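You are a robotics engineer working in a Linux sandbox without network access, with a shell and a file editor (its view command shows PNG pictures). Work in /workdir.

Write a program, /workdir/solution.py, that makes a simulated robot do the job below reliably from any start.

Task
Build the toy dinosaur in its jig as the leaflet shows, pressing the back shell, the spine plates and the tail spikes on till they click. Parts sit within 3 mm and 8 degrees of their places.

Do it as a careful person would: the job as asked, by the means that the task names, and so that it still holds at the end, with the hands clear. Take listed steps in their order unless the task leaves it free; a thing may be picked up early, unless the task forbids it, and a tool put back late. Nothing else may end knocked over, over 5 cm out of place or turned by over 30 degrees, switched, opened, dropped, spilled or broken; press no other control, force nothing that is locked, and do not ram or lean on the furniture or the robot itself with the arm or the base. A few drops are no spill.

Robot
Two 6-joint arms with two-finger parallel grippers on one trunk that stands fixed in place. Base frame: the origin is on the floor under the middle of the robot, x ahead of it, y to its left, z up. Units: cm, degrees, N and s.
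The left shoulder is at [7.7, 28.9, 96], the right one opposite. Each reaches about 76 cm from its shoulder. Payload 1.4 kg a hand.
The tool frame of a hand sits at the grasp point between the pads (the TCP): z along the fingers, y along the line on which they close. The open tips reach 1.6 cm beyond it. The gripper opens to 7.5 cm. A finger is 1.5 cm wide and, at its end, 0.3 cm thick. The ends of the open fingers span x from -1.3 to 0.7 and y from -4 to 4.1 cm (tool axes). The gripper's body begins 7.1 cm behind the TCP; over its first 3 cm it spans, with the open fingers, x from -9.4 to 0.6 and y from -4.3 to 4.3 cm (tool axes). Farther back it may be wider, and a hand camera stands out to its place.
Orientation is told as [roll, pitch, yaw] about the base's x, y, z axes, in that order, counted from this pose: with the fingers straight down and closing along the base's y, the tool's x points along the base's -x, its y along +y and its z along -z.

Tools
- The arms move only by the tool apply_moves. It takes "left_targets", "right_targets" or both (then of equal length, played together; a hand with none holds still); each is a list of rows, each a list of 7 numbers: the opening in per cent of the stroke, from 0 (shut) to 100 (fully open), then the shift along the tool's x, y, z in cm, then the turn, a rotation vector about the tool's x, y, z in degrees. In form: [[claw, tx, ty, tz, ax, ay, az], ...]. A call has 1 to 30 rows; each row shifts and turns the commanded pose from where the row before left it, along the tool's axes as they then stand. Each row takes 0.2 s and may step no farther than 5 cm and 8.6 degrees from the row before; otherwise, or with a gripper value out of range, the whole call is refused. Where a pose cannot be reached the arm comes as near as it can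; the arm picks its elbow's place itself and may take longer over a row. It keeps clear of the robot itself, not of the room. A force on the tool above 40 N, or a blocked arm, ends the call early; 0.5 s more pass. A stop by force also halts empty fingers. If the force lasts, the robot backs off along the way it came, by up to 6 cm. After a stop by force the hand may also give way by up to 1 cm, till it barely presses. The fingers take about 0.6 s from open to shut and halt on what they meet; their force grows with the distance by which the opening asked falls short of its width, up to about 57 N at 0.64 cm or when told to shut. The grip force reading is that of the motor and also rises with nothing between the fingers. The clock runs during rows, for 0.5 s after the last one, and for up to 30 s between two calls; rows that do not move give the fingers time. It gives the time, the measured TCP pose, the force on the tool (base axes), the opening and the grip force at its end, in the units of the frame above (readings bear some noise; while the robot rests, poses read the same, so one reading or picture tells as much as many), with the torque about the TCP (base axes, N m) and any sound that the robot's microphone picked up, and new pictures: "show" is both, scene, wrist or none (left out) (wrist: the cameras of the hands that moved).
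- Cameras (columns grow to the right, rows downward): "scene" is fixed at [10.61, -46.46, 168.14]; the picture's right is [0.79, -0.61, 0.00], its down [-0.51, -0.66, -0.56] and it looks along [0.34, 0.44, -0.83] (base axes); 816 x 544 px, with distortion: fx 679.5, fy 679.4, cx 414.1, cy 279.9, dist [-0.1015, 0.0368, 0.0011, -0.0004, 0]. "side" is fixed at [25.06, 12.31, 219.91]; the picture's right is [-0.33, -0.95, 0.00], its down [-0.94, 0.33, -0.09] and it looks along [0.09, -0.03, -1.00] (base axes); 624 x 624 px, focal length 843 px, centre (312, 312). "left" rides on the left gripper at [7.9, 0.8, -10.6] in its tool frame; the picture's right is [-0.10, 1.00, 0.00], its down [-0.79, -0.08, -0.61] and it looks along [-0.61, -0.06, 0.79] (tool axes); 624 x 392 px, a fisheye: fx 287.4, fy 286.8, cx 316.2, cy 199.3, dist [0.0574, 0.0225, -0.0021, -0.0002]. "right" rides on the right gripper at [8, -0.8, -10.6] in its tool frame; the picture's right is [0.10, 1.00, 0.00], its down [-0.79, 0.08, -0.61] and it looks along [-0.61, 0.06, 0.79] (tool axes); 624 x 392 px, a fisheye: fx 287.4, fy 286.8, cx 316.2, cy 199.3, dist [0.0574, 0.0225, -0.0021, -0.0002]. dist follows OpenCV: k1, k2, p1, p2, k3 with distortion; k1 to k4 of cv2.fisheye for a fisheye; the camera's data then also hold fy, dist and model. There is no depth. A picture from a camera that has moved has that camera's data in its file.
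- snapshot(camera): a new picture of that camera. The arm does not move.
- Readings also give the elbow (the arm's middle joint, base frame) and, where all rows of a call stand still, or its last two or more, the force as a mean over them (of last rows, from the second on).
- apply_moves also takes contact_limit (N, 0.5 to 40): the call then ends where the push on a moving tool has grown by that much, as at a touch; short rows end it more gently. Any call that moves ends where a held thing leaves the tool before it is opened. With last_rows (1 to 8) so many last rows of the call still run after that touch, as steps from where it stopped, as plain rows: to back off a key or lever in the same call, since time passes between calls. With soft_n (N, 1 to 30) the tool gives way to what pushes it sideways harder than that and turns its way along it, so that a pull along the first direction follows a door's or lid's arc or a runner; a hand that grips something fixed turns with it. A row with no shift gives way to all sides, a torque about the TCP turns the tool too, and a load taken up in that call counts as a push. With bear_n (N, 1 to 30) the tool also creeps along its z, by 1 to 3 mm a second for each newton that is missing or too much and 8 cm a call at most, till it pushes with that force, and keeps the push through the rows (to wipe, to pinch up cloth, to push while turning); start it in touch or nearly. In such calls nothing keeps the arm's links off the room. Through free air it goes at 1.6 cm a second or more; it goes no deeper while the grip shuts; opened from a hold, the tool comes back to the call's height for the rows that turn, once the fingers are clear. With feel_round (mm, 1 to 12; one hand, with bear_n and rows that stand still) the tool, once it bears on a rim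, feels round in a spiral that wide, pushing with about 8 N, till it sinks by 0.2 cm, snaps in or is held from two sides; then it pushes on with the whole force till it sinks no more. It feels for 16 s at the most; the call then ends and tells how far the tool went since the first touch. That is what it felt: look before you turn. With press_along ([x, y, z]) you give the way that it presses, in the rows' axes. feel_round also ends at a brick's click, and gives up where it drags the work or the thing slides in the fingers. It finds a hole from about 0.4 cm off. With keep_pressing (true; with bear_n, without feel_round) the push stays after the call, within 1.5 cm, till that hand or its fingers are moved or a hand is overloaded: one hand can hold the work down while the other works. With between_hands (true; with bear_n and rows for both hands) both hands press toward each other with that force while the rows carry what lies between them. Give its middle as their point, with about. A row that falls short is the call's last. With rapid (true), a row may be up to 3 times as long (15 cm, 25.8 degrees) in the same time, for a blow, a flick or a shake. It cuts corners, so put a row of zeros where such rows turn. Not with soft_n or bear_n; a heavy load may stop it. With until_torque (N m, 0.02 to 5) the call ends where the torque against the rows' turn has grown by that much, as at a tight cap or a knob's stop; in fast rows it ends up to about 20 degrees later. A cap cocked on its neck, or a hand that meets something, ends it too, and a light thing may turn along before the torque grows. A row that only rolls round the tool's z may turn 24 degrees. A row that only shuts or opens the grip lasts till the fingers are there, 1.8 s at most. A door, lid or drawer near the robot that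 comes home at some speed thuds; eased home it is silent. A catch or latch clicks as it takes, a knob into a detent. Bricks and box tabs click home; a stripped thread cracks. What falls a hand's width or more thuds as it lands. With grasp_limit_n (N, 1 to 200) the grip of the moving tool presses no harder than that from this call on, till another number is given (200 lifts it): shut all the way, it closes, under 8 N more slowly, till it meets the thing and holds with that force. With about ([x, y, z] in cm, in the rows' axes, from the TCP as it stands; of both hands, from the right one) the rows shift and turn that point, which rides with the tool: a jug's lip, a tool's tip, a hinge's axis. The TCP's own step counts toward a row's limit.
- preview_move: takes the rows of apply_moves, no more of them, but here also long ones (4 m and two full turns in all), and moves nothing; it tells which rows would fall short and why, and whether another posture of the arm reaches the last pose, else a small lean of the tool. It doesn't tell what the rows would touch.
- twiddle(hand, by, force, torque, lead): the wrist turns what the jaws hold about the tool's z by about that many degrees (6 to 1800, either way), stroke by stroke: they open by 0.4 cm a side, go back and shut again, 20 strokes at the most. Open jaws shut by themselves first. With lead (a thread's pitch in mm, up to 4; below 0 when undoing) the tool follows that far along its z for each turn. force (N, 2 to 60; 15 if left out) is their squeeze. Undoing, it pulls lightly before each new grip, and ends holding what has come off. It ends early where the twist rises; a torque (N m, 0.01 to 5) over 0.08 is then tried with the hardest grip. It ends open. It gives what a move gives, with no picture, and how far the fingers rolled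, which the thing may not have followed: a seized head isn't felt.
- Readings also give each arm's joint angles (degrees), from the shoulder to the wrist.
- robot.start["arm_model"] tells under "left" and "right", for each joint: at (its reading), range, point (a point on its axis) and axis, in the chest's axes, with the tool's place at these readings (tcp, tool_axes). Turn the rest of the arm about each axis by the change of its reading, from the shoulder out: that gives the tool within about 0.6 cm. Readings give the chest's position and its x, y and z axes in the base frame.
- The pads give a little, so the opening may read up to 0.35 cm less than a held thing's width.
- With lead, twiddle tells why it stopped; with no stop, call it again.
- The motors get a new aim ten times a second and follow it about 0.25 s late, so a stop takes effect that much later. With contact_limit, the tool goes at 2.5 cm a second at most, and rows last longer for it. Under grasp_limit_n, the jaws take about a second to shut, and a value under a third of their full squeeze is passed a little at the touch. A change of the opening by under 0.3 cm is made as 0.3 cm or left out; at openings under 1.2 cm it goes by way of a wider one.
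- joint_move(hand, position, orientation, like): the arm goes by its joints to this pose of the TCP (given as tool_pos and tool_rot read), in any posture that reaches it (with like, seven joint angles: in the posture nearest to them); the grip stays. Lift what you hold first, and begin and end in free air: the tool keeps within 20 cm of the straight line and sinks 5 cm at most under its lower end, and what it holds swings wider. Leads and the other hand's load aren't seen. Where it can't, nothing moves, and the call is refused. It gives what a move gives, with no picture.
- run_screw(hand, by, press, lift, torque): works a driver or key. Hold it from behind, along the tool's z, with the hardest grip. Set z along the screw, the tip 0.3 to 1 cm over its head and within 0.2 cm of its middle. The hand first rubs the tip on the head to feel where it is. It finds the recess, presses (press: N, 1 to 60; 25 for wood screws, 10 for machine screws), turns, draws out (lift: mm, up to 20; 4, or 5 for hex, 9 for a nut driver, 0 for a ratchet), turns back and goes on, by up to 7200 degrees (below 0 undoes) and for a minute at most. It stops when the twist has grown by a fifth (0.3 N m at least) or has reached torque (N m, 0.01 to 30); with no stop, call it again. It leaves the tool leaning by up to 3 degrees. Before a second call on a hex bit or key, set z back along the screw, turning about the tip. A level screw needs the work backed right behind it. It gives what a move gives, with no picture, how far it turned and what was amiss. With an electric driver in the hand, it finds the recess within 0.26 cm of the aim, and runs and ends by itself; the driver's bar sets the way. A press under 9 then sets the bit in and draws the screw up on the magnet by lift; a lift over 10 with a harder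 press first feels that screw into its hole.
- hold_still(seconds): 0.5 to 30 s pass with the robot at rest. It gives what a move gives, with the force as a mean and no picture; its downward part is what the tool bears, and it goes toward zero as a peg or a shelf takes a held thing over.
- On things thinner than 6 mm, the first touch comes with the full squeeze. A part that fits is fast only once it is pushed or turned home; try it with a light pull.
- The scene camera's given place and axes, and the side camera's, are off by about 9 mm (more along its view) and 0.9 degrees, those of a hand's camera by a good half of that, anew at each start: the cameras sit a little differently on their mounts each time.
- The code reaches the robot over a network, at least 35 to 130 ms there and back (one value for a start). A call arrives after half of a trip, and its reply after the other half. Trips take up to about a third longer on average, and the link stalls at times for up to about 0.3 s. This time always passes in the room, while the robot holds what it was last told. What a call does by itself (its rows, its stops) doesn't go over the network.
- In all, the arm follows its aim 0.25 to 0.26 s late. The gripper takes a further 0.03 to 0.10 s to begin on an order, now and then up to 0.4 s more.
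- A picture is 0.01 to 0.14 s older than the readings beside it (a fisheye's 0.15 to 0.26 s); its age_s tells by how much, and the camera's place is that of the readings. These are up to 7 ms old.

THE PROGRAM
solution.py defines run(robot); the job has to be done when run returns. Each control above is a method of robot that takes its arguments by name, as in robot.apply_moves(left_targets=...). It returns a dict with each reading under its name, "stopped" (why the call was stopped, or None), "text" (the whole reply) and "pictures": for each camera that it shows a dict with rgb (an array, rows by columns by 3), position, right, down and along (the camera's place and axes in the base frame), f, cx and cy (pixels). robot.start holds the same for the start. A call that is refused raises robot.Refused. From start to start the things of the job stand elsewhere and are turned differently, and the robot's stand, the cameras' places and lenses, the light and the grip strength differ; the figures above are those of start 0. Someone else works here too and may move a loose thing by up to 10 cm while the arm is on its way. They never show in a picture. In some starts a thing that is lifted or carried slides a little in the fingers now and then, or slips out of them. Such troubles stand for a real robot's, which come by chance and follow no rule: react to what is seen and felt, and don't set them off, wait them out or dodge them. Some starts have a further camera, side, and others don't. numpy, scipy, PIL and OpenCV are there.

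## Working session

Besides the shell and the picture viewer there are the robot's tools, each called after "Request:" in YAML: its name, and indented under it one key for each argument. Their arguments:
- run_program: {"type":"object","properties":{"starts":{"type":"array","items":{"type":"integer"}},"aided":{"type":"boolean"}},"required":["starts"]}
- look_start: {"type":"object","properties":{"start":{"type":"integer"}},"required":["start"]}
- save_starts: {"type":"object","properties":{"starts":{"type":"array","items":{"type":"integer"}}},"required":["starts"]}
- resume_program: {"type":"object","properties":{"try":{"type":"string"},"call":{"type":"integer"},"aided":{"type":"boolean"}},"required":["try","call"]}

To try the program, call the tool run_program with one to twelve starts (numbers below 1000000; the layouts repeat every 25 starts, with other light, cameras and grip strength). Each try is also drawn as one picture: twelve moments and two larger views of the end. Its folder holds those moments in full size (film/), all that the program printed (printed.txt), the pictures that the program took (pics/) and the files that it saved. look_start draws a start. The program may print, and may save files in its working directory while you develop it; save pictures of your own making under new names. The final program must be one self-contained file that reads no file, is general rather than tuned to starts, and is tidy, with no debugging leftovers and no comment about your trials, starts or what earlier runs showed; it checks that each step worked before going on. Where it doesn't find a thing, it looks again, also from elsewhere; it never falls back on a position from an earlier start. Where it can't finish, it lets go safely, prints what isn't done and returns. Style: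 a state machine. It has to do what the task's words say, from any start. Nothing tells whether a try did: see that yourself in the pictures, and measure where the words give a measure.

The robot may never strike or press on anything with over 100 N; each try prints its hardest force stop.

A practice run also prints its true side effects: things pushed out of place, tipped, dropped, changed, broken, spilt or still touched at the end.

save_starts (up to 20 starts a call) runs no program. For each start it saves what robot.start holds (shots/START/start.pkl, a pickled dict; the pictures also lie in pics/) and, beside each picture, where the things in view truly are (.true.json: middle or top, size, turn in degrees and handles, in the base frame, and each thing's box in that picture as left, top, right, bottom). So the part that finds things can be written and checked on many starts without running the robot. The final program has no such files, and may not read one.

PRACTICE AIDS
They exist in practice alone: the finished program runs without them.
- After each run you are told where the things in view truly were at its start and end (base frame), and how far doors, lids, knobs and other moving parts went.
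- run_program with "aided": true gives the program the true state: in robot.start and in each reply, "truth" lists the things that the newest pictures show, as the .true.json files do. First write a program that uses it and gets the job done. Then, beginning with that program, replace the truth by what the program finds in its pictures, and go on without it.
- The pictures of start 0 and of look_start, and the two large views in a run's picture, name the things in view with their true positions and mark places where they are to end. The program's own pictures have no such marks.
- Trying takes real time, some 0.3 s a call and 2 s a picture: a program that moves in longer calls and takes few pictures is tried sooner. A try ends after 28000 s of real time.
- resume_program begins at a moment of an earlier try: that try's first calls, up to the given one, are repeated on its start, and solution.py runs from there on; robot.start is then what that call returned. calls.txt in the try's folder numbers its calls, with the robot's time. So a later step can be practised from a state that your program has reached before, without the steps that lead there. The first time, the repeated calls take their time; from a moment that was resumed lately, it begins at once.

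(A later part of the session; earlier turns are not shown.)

View /workdir/v/a.png

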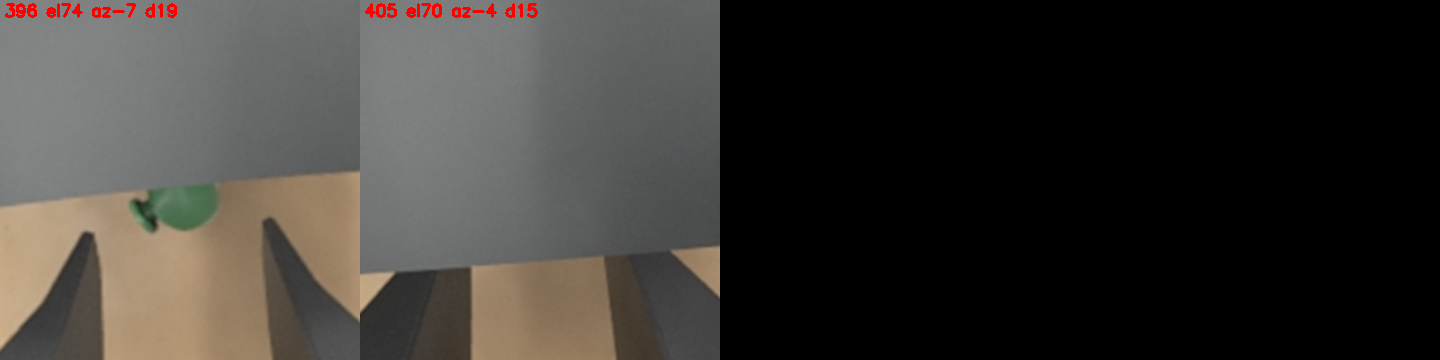

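```bash
cd /workdir && wc -l src/*.py
```

```text
   208 src/a_geometry.py
    50 src/b0_paints.py
   242 src/b1_models.py
    69 src/b2_leaflet.py
   274 src/c_fitting.py
    89 src/d_kinematics.py
   262 src/e_arm.py
   149 src/f_routes.py
   208 src/g_scene.py
   132 src/h_finding.py
   283 src/i_planning.py
   393 src/j_skills.py
   205 src/k_builder.py
  2564 total
```

```bash
cd /workdir && cat src/k_builder.py
```

```text
# ---------------------------------------------------------------- the state machine

ROUND_ABOUT = [0 * X, -8 * X, 8 * Y, 8 * X, -8 * Y]
SURVEY_SPOTS = [(-8, 12), (14, 12), (14, 36), (-8, 36), (-8, -12), (14, -12), (14, -36), (-8, -36)]
FAR_SPOTS = [(24, 24), (24, -24), (0, 46), (0, -52), (22, 44), (22, -48)]
MOST_SETBACKS = 8


class Builder:
    """Each state is a method that does its share and returns the next state."""

    def __init__(self, robot):
        self.robot, self.scene = robot, Scene()
        jig = rough_jig_position([robot.start["pictures"][side] for side in ("left", "right")], self.scene.bench)
        self.arms = [Arm(robot, side, pose(-jig)) for side in ("left", "right")]
        self.arms[0].partner, self.arms[1].partner = self.arms[::-1]
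        self.hands = {arm: Hand(arm, self.scene) for arm in self.arms}
        self.views, self.move, self.target = [], None, None
        self.mishap, self.setbacks, self.may_press, self.unchecked = None, 0, True, False

    def run(self, state):
        while state is not None:
            checkpoint(self, state)  # dev
            try:
                state = state()
            except (Mishap, self.robot.Refused) as mishap:
                note('MISHAP', mishap)  # dev
                self.mishap, self.setbacks = mishap, self.setbacks + 1
                state = self.recover if self.setbacks < MOST_SETBACKS + 5 else self.report

    def park(self, arm):
        posture = parking(arm, self.scene)
        if np.abs(arm.angles - posture).max() > 5:
            self.hands[arm].travel(posture)

    def look_at(self, point, distance):
        """A picture of a point, by the hand that gets the better one; or None."""
        options = [(cost + length(point - carry(arm.calibration.base, arm.chain.points[0])) / 10, k, angles)
                   for k, arm in enumerate(self.arms) for cost, angles in viewpoints(arm, point, distance, self.scene)[:1]]
        if not options:
            return None
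        _, k, angles = min(options)
        arm = self.arms[k]
        self.park(arm.partner)
        arm.grip(STROKE)
        self.hands[arm].travel(angles)
        return self.scene.look(arm)

    def prepare(self):
        for arm in self.arms:
            arm.balance = neutral_balance(self.robot.start["pictures"][arm.side]["rgb"])
            arm.resync()
            arm.calibrate_mount()
            arm.grip(STROKE)
            self.scene.balance_colours(arm, self.scene.look(arm))
            self.views.append(self.scene.look(arm))
        return self.survey

    def survey(self):
        for spot in SURVEY_SPOTS:
            self.views.append(self.look_at(np.r_[spot, 0], 29))
        self.views = [view for view in self.views if view is not None]
        frame = leaflet_pose(self.views)
        if frame is not None:
            self.scene.leaflet.pose, self.scene.leaflet.shape = frame, make_leaflet((0.6, 0.6, 0))
        Search(self.scene, self.views).run()
        self.views = []
        note('missing', self.scene.missing())  # dev
        return self.search

    def search(self):
        """Looks for what is missing: round where it was last seen, then everywhere."""
        spots, views = [spot + offset for spot in self.scene.last_seen for offset in ROUND_ABOUT], []
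        for spot in spots + [np.r_[spot, 0] for spot in SURVEY_SPOTS + FAR_SPOTS]:
            if not self.scene.missing():
                break
            view = self.look_at(spot, 24)
            if view is not None:
                self.scene.review(view)
                views.append(view)
                found = Search(self.scene, views[-4:]).run() if len(views) > 1 else []
                note('found', [(p.name, p.centre.round(1), round(p.score, 2)) for p in found], 'missing', self.scene.missing())  # dev
        self.scene.last_seen = []
        return self.choose

    def choose(self):
        """Picks the next site to fill, and plans how."""
        sites = next((todo for step in self.scene.steps if (todo := [site for site in step if not site.done])), None)
        if self.unchecked and (sites is None or sites[0].kind == "back"):
            return self.inspect
        if sites is None:
            return self.finish
        if self.target not in sites:
            self.target, self.setbacks = sites[0], 0
        if self.setbacks > MOST_SETBACKS:
            return self.finish
        if self.scene.last_seen:
            return self.search
        seated = self.target.part
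        if seated is not None and seated.name == self.target.kind and self.may_press:
            return self.press_home
        parts = [part for part in self.scene.parts if part.name == self.target.kind and not part.fixed]
        if not parts:
            self.scene.last_seen.append(self.target.pose[:3, 3])
            raise Mishap(f"no {self.target.kind} is to be seen")
        self.move = next_move(self.scene, self.arms, parts if seated is None else [seated], self.target)
        note('PLAN', self.target.name, self.move.arm.side, 'cost %.1f' % self.move.cost, 'from', self.move.part.centre.round(1), 'to', self.move.site and self.move.site.name, self.move.pose[:3, 3].round(1), 'rough' * self.move.grasp.rough, self.move.grasp.frame[:3].T.round(2).tolist()[1:])  # dev
        if not np.isfinite(self.move.cost):
            self.scene.forget(self.move.part)
            raise Mishap(f"no {self.target.kind} is within reach")
        self.setbacks += self.move.site is not self.target
        return self.fetch

    def fetch(self):
        move = self.move
        self.park(move.arm.partner)
        self.hands[move.arm].take(move.part, move.grasp)
        return self.deliver

    def deliver(self):
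        move, self.may_press = self.move, True
        self.unchecked |= move.part.name != "back"
        self.park(move.arm.partner)
        if move.site is None:
            self.hands[move.arm].set_down(move.pose)
        else:
            self.hands[move.arm].insert(move.site, move.pose)
        return self.choose

    def press_home(self):
        """Presses home the part that sits loose in the target."""
        part, self.may_press = self.target.part, False
        poke = part.name == "back"
        grasps = make_pokes() if poke else [grasp.turned(turn) for grasp in grasps_of(part.name)
                                            for turn in twins(part.name) if grasp.frame[2, 2] < -0.5]
        planner = Planner(self.scene, self.arms, part, grasps)
        move = planner.move(planner.costs(part.pose, None if poke else self.target), None, part.pose)
        note('PRESS', move.arm.side, 'cost %.1f' % move.cost, move.grasp.frame[:3].T.round(2).tolist()[1:])  # dev
        if np.isfinite(move.cost):
            self.park(move.arm.partner)
            (Hand.press_on if poke else Hand.press_in)(self.hands[move.arm], part, move.grasp)
        if not self.target.done:
            raise Mishap(f"the {part.name} does not snap")
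        return self.choose

    def inspect(self):
        """Looks the work over from both sides, and forgets the limbs that are not in their places."""
        self.unchecked = False
        limbs = {site.part: [] for site in itertools.chain(*self.scene.steps[1:3]) if site.part is not None}
        for arm, y in zip(self.arms, (6, -8)):
            self.park(arm.partner)
            for _, posture in viewpoints(arm, np.array([0, y, 5]), 20, self.scene)[:1]:
                self.hands[arm].travel(posture)
                view = self.hands[arm].look(*limbs)
                for part, qualities in limbs.items():
                    if view.faces(part) and share_in_sight(part, view.eye, self.scene.bodies(part) + view.blockers) > 0.3:
                        qualities.append(part.quality)
        note('INSPECT', *('%s %s %s' % (p.name, np.round(q, 2), show(twist_between(p.site.pose, p.pose, p.pivot))) for p, q in limbs.items()))  # dev
        for part, qualities in limbs.items():
            if max(qualities, default=1) < 0.35 and not self.scene.steps[3][0].done:
                self.scene.forget(part)
        return self.choose

    def recover(self):
        """Gets the hands clear after a mishap."""
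        for arm, hand in self.hands.items():
            if arm.held is None and arm.opening == 0:
                arm.grip(max(arm.width + 1, 1.5))
            if arm.pose[2, 3] < 15:
                with contextlib.suppress(Mishap):
                    hand.relax()
                    hand.rise(3)
            with contextlib.suppress(self.robot.Refused):
                arm.resync()
        return self.replan if any(arm.held for arm in self.arms) else self.choose

    def replan(self):
        """Finds where the held part can go with the grasp that the hand has now."""
        arm = next(arm for arm in self.arms if arm.held is not None)
        hold, part = self.hands[arm].hold, arm.held
        planner = Planner(self.scene, self.arms, part, [hold, *grasps_of(part.name)])
        start = np.full((2, len(planner.grasps)), np.inf)
        start[self.arms.index(arm), 0] = 0
        self.move = planner.plan(self.target, start, planner.ends(self.target), not isinstance(self.mishap, Stuck))
        if hold.rough or not np.isfinite(self.move.cost) or self.setbacks > MOST_SETBACKS:
            mover, start = planner.mover(start)
            self.move = mover.tumble(start)
        note('REPLAN', 'cost %.1f' % self.move.cost, 'to', self.move.site and self.move.site.name, self.move.pose[:3, 3].round(1))  # dev
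        return self.deliver if np.isfinite(self.move.cost) else self.finish

    def finish(self):
        for arm in self.arms:
            self.park(arm)
        return self.report

    def report(self):
        todo = [site.name for step in self.scene.steps for site in step if not site.done]
        print("Not done: " + ", ".join(todo) if todo else "The dinosaur is built.")


def run(robot):
    builder = Builder(robot)
    builder.run(builder.prepare)
```

```bash
cd /workdir && cat src/j_skills.py
```

```text
# ---------------------------------------------------------------- skills

# Where the tries at a site begin, ahead and across of where it is seen.
FEELERS = np.array([(-0.04, 0), (-0.15, 0), (-0.06, 0), (-0.1, 0.12), (-0.1, -0.12), (-0.3, 0), (0.1, 0),
                    (-0.1, 0.22), (-0.1, -0.22)])
LIGHT_PUSH = 2.5
PRESSES = np.array([7, 13, 17, 20, 23, 26, 29, 32])
STALL = 0.35  # how far the command may run on without a tool that is not held up


class Mishap(Exception):
    """Something did not go as planned."""


class Stuck(Mishap):
    """A part can't be placed the way it is held."""


class Hand:
    """The things that one arm does with parts, each checked by eye or by feel."""

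    def __init__(self, arm, scene):
        self.arm, self.scene = arm, scene
        self.grip_width = self.glimpse = None
        self.lead = np.zeros(3)
        self.trace = []  # dev

    def check(self, arrived):
        arm, part = self.arm, self.arm.held
        if part is not None and arm.width < min(0.5 * self.grip_width, self.grip_width - 0.15):
            arm.held = None
            self.scene.forget(part)
            raise Mishap(f"the {part.name} slipped out")
        if not arrived:
            raise Mishap(arm.reply["stopped"] or "the arm found no way")

    def travel(self, angles):
        self.check(travel(self.arm, angles, self.scene))

    def approach(self, goal):
        angles, miss = self.arm.calibration.solve(goal)
        if miss > 0.1 or room_from_robot(self.arm, angles[None])[0] < 0:
            raise Stuck("the place is out of reach")
        self.travel(angles)

    def slide(self, goal, stride=1.2):
        """Goes straight to a pose in short steps, each of which corrects the last."""
        start, self.lead = self.arm.pose, np.zeros(3)
        count = int(length(twist_between(start, goal)[:3]) / stride) + 1
        for k in range(count):
            self.check(self.arm.step(blend(start, goal, (k + 1) / count)))

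    def settle(self, goal, across, upward=0.15, point=(0, 0, 0), tries=6):
        """Steps to the goal till a point of the tool lies this near to where it should."""
        for _ in range(tries):
            miss = twist_between(self.arm.pose, goal, point)
            if length(miss[:2]) < across and abs(miss[2]) < upward and length(miss[3:]) < 1:
                return
            self.check(self.arm.step(goal))

    def creep(self, shift, fix, point):
        """Takes a small step down, and notes how far the command has run on without the tool."""
        arm, before = self.arm, self.arm.pose
        self.check(arm.creep(np.r_[shift, 0, 0, 0], fix, point))
        moved = twist_between(before, arm.pose, point)[:3]
        self.lead += shift + fix[:3] - moved * [1, 1, 2]
        self.lead[2] = min(self.lead[2], 0)
        if self.lead[2] == 0:
            arm.sag = arm.command - arm.angles - arm.drag * JOINT_FRICTION

    def lower(self, goal, across, point=np.zeros(3), way=Z):
        """Creeps down till a point of the tool is level with its goal. Returns whether nothing stopped it."""
        for _ in range(25):
            miss = twist_between(self.arm.pose, goal, point)
            height = -miss[:3] @ way
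            self.trace.append('%.0f,%.0f,%.0f' % tuple(-100 * miss[:3]))  # dev
            if height < 0.04:
                return True
            if -self.lead[2] > STALL * (1.3 if height < 0.35 else 3) or length(self.lead[:2]) > 1.1:
                break
            fix = np.r_[miss[:3] + height * way, 0, 0, miss[5]]
            drop = 0.03 if height < 0.3 and length(fix[:3]) > across else np.clip(0.5 * height, 0.07, 0.5)
            self.creep(-drop * way, 0.6 * fix, point)
        return False

    def touch_down(self, point, depth):
        """Creeps straight down till the tool rests on something, or has sunk this far."""
        start = self.arm.pose
        while -self.lead[2] < STALL and (sunk := -twist_between(start, self.arm.pose, point)[2]) < depth:
            self.creep(-Z * (0.12 if sunk < 0.3 else 0.2), np.zeros(6), point)

    def bear_down(self, force, point, depth=1.0):
        """Follows a light push down till the tool sinks no more, or has sunk this far."""
        start = self.arm.pose
        for _ in range(5):
            before = self.arm.pose
            self.check(self.arm.push(force, point))
            if twist_between(before, self.arm.pose, point)[2] > -0.06 or -twist_between(start, self.arm.pose, point)[2] > depth:
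                return

    def rubbing_axes(self, point):
        """The level directions in which the wrist can drag a point of the tool: forward only, and to both sides."""
        across = unit(self.arm.pose[:3, 1] * [1, 1, 0])
        ahead = np.cross(across, Z)
        return np.array([ahead * np.copysign(1, self.arm.jacobian(point)[2] @ self.arm.swinging(ahead, point)), across])

    def feel(self, point, sway):
        """Rubs a point of the tool forward over a rim, swaying from side to side, till it drops."""
        arm, start, axes = self.arm, self.arm.pose, self.rubbing_axes(point)
        moved, lag = np.zeros(3), 0.12
        for k in range(1, 9 if sway else 5):
            goal = np.array([(0.055 if sway else 0.08) * k, sway * (-1) ** k]) @ axes
            way = unit((goal - moved) * [1, 1, 0])
            self.check(arm.push(LIGHT_PUSH, point, arm.swinging(goal - moved + lag * way, point)))
            moved = twist_between(start, arm.pose, point)[:3]
            self.trace.append('f%.0f,%.0f,%.0f(%.0f)' % (*(100 * axes @ moved), 100 * moved[2], 100 * lag))  # dev
            if moved[2] < -0.22:
                break
            lag = np.clip(lag + 0.6 * (goal - moved) @ way, 0, 0.6)

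    def rise(self, height):
        self.slide(shifted(self.arm.pose, way_up(self.arm.pose) * height), 1.5)

    def look(self, *parts):
        view = self.scene.look(self.arm, *parts)
        if view.quality < 0.25:
            raise Mishap("the camera can't make out where it is")
        return view

    def study(self, part, least_quality=0.4):
        """Looks at a part. What has snapped home is not doubted, nor is what sits in a site and is seen badly."""
        view = self.look(part)
        plain = share_in_sight(part, view.eye, self.scene.bodies(part) + view.blockers) > 0.2
        plain &= part.site is None or unit(view.eye - part.centre)[2] > 0.25
        if part.root is part and part.quality < least_quality and plain:
            self.scene.forget(part)
            Search(self.scene, [view]).run()
            raise Mishap(f"the {part.name} is not where it should be")
        return view

    def fit_load(self, views, grasp, spread, reaches):
        """The held part's pose in the tool's frame as the views show it, and how well they bear it out."""
        arm, tool = self.arm, self.arm.pose
        part = Part(arm.held.name, tool @ grasp)
        part.prior = (part.pose, stiffness([spread, 0.04, spread], [1, 15 * spread, 1], tool[:3, :3]))
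        bodies = self.scene.bodies(arm.held) + gripper(tool, arm.width)
        quality = support(fit([(view, part) for view in views], [part], bodies, reaches, 200))
        return inverse(tool) @ part.pose, quality

    def load_has_slid(self, view):
        """Whether the hand's own camera sees the held part elsewhere than before. It can't tell just where."""
        glimpse, quality = self.fit_load([view], self.glimpse, 0.2, (12, 6, 3))
        slip = twist_between(self.glimpse, glimpse, self.arm.held.shape.centre)
        note('  held %.2f' % quality, show(slip), 'w', self.arm.width)  # dev
        return length(slip[:3]) > 0.1 or length(slip[3:]) > 4 or quality < 0.25

    def examine_load(self):
        """Has the other hand look from the side at how the part sits in the fingers."""
        arm, other, centre = self.arm, self.arm.partner, self.arm.held.shape.centre
        if not any(travel(other, posture, self.scene) for posture in side_viewpoints(other, self.scene)[:12]):
            note('  NO SIDE VIEW')  # dev
            return
        views = [self.scene.look(other), self.scene.look(arm)]
        self.check(travel(other, parking(other, self.scene), self.scene))
        down = -way_up(arm.pose) @ arm.pose[:3, :3]
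        starts = [twisted(arm.grasp, np.r_[drop * down, turn * Y], carry(arm.grasp, centre))
                  for drop in (0, 0.5) for turn in (0, -15, 15)]
        fits = [self.fit_load(views, start, 0.5, (12, 6, 3)) for start in starts]
        grasp = max(fits, key=lambda pair: pair[1] - 0.003 * length(twist_between(arm.grasp, pair[0])[3:]))[0]
        grasp, quality = self.fit_load(views, grasp, 0.5, (4, 3))
        slip = twist_between(arm.grasp, grasp, ENTRIES[arm.held.name].key)
        note('  EXAMINE', len(views), '%.2f' % quality, show(slip), np.round([q for _, q in fits], 2))  # dev
        slid = length(slip[:3]) > 0.12 or length(slip[3:]) > 4
        if quality > 0.35:
            arm.grasp = blend(arm.grasp, grasp, 1 if slid else 0.4)
        self.glimpse = self.fit_load(views[-1:], arm.grasp, 0.2, (6, 3))[0]
        if quality > 0.35 and (length(slip[:3]) > 0.3 or length(slip[3:]) > 6):
            raise Mishap(f"the {arm.held.name} has slid in the fingers")

    @property
    def hold(self):
        """The grasp that the hand really has."""
        return Grasp(inverse(self.arm.grasp), self.grip_width + 0.1, rough=self.glimpse is None)

    def grab(self, part, grasp):
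        """Shuts the fingers on a part."""
        def above(height):
            tool = part.pose @ grasp.frame
            return shifted(tool, way_up(tool) * height)

        arm, hover = self.arm, hover_height(part, part.pose, grasp, part.site)
        near = max(sunk_depth(part, part.pose, above(0)), 0.8) + 0.5
        arm.grip(grasp.opening)
        self.approach(above(hover))
        if self.scene.review(self.study(part), part):
            raise Mishap("something has been moved")
        self.slide(above(near), 2.0)
        self.settle(above(near), 0.2, 0.3)
        self.trace = []  # dev
        self.lower(above(0.5), 0.3, way=way_up(arm.pose))
        self.study(part, 0.2)
        if not self.lower(above(0), 0.08, way=way_up(arm.pose)) and length(twist_between(above(0), arm.pose)[:3]) > 0.35:
            raise Mishap(f"the fingers don't get round the {part.name}")
        note('  lower', *self.trace)  # dev
        note('  at grasp', show(twist_between(above(0), arm.pose)))  # dev
        if self.lead[2] < -STALL / 2:
            self.relax()
        self.check(arm.grip(0, grasp_limit_n=12 if grasp.rough else 200))
        note('  width', arm.width, 'of', grasp.width, 'force', arm.reply[arm.side + '_grasp_force'])  # dev
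        if not max(0.15, grasp.width - (2.0 if grasp.rough else 0.6)) < arm.width < grasp.width + 0.5:
            self.scene.forget(part)
            raise Mishap(f"the fingers missed the {part.name}")
        view = self.scene.look(arm, part)
        part.move_to(part.pose)
        arm.held, arm.grasp, self.grip_width = part, inverse(arm.pose) @ part.pose, arm.width
        self.glimpse = None if grasp.rough else self.fit_load([view], arm.grasp, 0.2, (6, 3))[0]
        note('  grasp', show(twist_between(inverse(grasp.frame), arm.grasp, part.shape.centre)), '' if grasp.rough else 'glimpse ' + show(twist_between(arm.grasp, self.glimpse, part.shape.centre)))  # dev

    def take(self, part, grasp):
        """Picks a part up."""
        site, hover = part.site, hover_height(part, part.pose, grasp, part.site)
        self.grab(part, grasp)
        if not self.draw_out(site):
            self.let_go(part.pose, site)
            raise Mishap(f"the {part.name} is jammed")
        self.rise(hover - 1.5)

    def draw_out(self, site):
        """Lifts the held part a little. If what it sat on comes along, puts both back and returns False."""
        start = self.arm.pose
        self.rise(1.5)
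        if site is None or site.host is None:
            return True
        host = site.host.part.root
        before = host.quality
        self.look(host)
        if host.quality > 0.2 or before < 0.4:
            return True
        note('  CAME ALONG')  # dev
        self.slide(start, 0.5)
        return False

    def relax(self):
        """Stops pushing, and stays where it is."""
        self.check(self.arm.go([self.arm.angles], 0))

    def let_go(self, frame, site=None, home=False):
        arm, part, grasp = self.arm, self.arm.held, self.hold
        self.relax()
        arm.held = None
        part.move_to(frame if site is None else site.pose, site, home)
        arm.grip(grasp.opening)
        self.rise(0.6)
        self.rise(hover_height(part, frame, grasp, site) - 0.6)

    def set_down(self, frame):
        """Puts the held part on the mat."""
        def above(height):
            return shifted(frame, Z * height) @ inverse(arm.grasp)

        arm, part, rough = self.arm, self.arm.held, self.hold.rough
        self.approach(above(hover_height(part, frame, self.hold, None)))
        view = self.scene.look(arm)
        if self.scene.review(view, part):
            raise Mishap("something has been moved")
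        if not rough and self.load_has_slid(view):
            self.examine_load()
        self.slide(above(1.0), 1.5)
        self.lower(above(0), 0.3)
        note('  down', show(twist_between(above(0), arm.pose)))  # dev
        self.let_go(frame)
        part.lies_flat = True
        if rough or mismatch(part.name, frame, self.scene.nearest_rest(part))[1] > 5:
            self.scene.forget(part)
        else:
            self.study(part)

    def enter(self, site, twin, offset, doubtful):
        """One try at lowering the held part into a site. Returns whether it went in."""
        def above(height, aside=0.0):
            return shifted(seat() @ pose((aside, 0, height)), shift) @ twin @ inverse(arm.grasp)

        def seat():
            return levelled(site.pose) if site.snaps and site.kind != "back" else site.pose

        def off_seat():
            return twist_between(seat() @ twin, arm.pose @ arm.grasp, entry.key)

        arm, entry, shift = self.arm, ENTRIES[self.arm.held.name], np.zeros(3)
        hosts = [] if site.host is None else [site.host.part]
        self.approach(above(hover_height(arm.held, site.pose @ twin, self.hold, site), entry.aside))
        if self.load_has_slid(self.look(*hosts)) or doubtful:
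            self.examine_load()
        key = carry(arm.grasp, entry.key)
        shift = offset @ self.rubbing_axes(key)
        self.slide(above(entry.gates[0] + 1.3, entry.aside), 1.5)
        self.settle(above(entry.gates[0] + 1.0), 0.15, 0.3, key)
        self.lower(above(entry.gates[0] + 0.4), 0.3, key)
        self.look(*hosts)
        self.trace = []  # dev
        if all(self.lower(above(gate), 0.05, key) for gate in entry.gates):
            self.touch_down(key, entry.gates[-1])
        self.trace = self.trace[-2:] + ['>', show(off_seat()), '%.0f' % (100 * self.lead[2])]  # dev
        if off_seat()[2] > entry.gates[0] + 0.3:
            note('  enter', *self.trace, 'HIGH')  # dev
            self.relax()
            return False
        if off_seat()[2] > 0.2:
            self.bear_down(LIGHT_PUSH, key, off_seat()[2] + 0.35)
        self.trace.append('b%.0f' % (100 * off_seat()[2]))  # dev
        for _ in entry.gates:
            if off_seat()[2] > entry.inside - 0.05:
                self.feel(key, 0 if site.rolls else 0.11)
                self.bear_down(LIGHT_PUSH, key, off_seat()[2] + 0.35)
        self.trace.append('b%.0f' % (100 * off_seat()[2]))  # dev
        if 0.2 < off_seat()[2] < entry.gates[-1] - 0.1:
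            self.bear_down(2 * LIGHT_PUSH, key, off_seat()[2] + 0.35)
        note('  enter', *self.trace, show(off_seat()), arm.reply[arm.side + '_wrist_force'][2])  # dev
        self.relax()
        self.look(*hosts)
        note('  seat', show(off_seat()), 'axes', self.rubbing_axes(key)[0].round(1))  # dev
        return -0.3 < off_seat()[2] < entry.inside and length(off_seat()[:2]) < entry.leeway

    def insert(self, site, twin):
        """Lowers the held part into a site, presses it home if the grasp allows that, and lets go."""
        arm, part = self.arm, self.arm.held
        arm.sounds.clear()
        presses = 2 * (site.kind == part.name != "back" and site.snaps)
        for count, offset in enumerate(FEELERS if part.name in ("spike", *PLATES) else (FEELERS - FEELERS[0]) * 0.7):
            inside = self.enter(site, twin, offset, count % 3 == (0 if part.name == "spike" else 2))
            if inside and presses:
                presses, inside = presses - 1, self.press(carry(arm.grasp, ENTRIES[part.name].key))
                self.relax()
            if inside or arm.snapped or not self.draw_out(site):
                break
        else:
            raise Stuck(f"the {part.name} does not go in")
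        self.let_go(site.pose @ twin, site, site.kind == part.name and (arm.snapped or not site.snaps))
        self.study(part)

    def press(self, point):
        """Presses down harder and harder till something snaps home, and eases off.

        Returns False if the part can't be in its seat: it slid off, or it bore a push that must have snapped it.
        """
        arm, resting, start, before = self.arm, self.arm.command, self.arm.angles, self.arm.pose
        commands = resting + np.outer(PRESSES, arm.pushing(-Z, point))
        force, slid = 0, False
        for force, command in zip(PRESSES[room_from_robot(arm, commands) > -0.3], commands):
            if not arm.follow([command] * 2):
                force = 0
                break
            slid = length(twist_between(before, arm.pose, point)[:3]) > 0.7 + 0.04 * force
            if arm.snapped or slid:
                break
        note('  press', force, show(twist_between(before, arm.pose, point)), arm.reply[arm.side + '_wrist_force'], arm.sounds)  # dev
        for share in (0.65, 0.35, 0.12, 0) if force else ():
            self.check(arm.follow([resting + arm.angles - start + arm.pushing(-Z * force * share, point)]))
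        return arm.snapped or not slid and force < 23

    def press_in(self, part, grasp):
        """Grips a part that sits loose in its site, and presses it home."""
        arm, site = self.arm, part.site
        arm.sounds.clear()
        self.grab(part, grasp)
        key = carry(arm.grasp, ENTRIES[part.name].key)
        self.bear_down(LIGHT_PUSH, key, 0.3)
        self.press(key)
        self.let_go(part.pose, site, arm.snapped)
        self.study(part)

    def press_on(self, part, poke):
        """Presses the back shell home with the tips of the shut fingers."""
        def above(height):
            return shifted(part.pose @ poke.frame, Z * height)

        arm = self.arm
        arm.grip(0, grasp_limit_n=200)
        arm.sounds.clear()
        self.approach(above(HOVER))
        self.study(part)
        self.slide(above(1.2))
        point = carry(inverse(poke.frame), Z * part.shape.bounds[1, 2])
        self.lower(above(0.4), 0.1, point)
        self.touch_down(point, 0.8)
        self.bear_down(LIGHT_PUSH, point, 0.3)
        self.press(point)
        part.site.done = arm.snapped
        self.relax()
        self.rise(HOVER)
        self.study(part)
```

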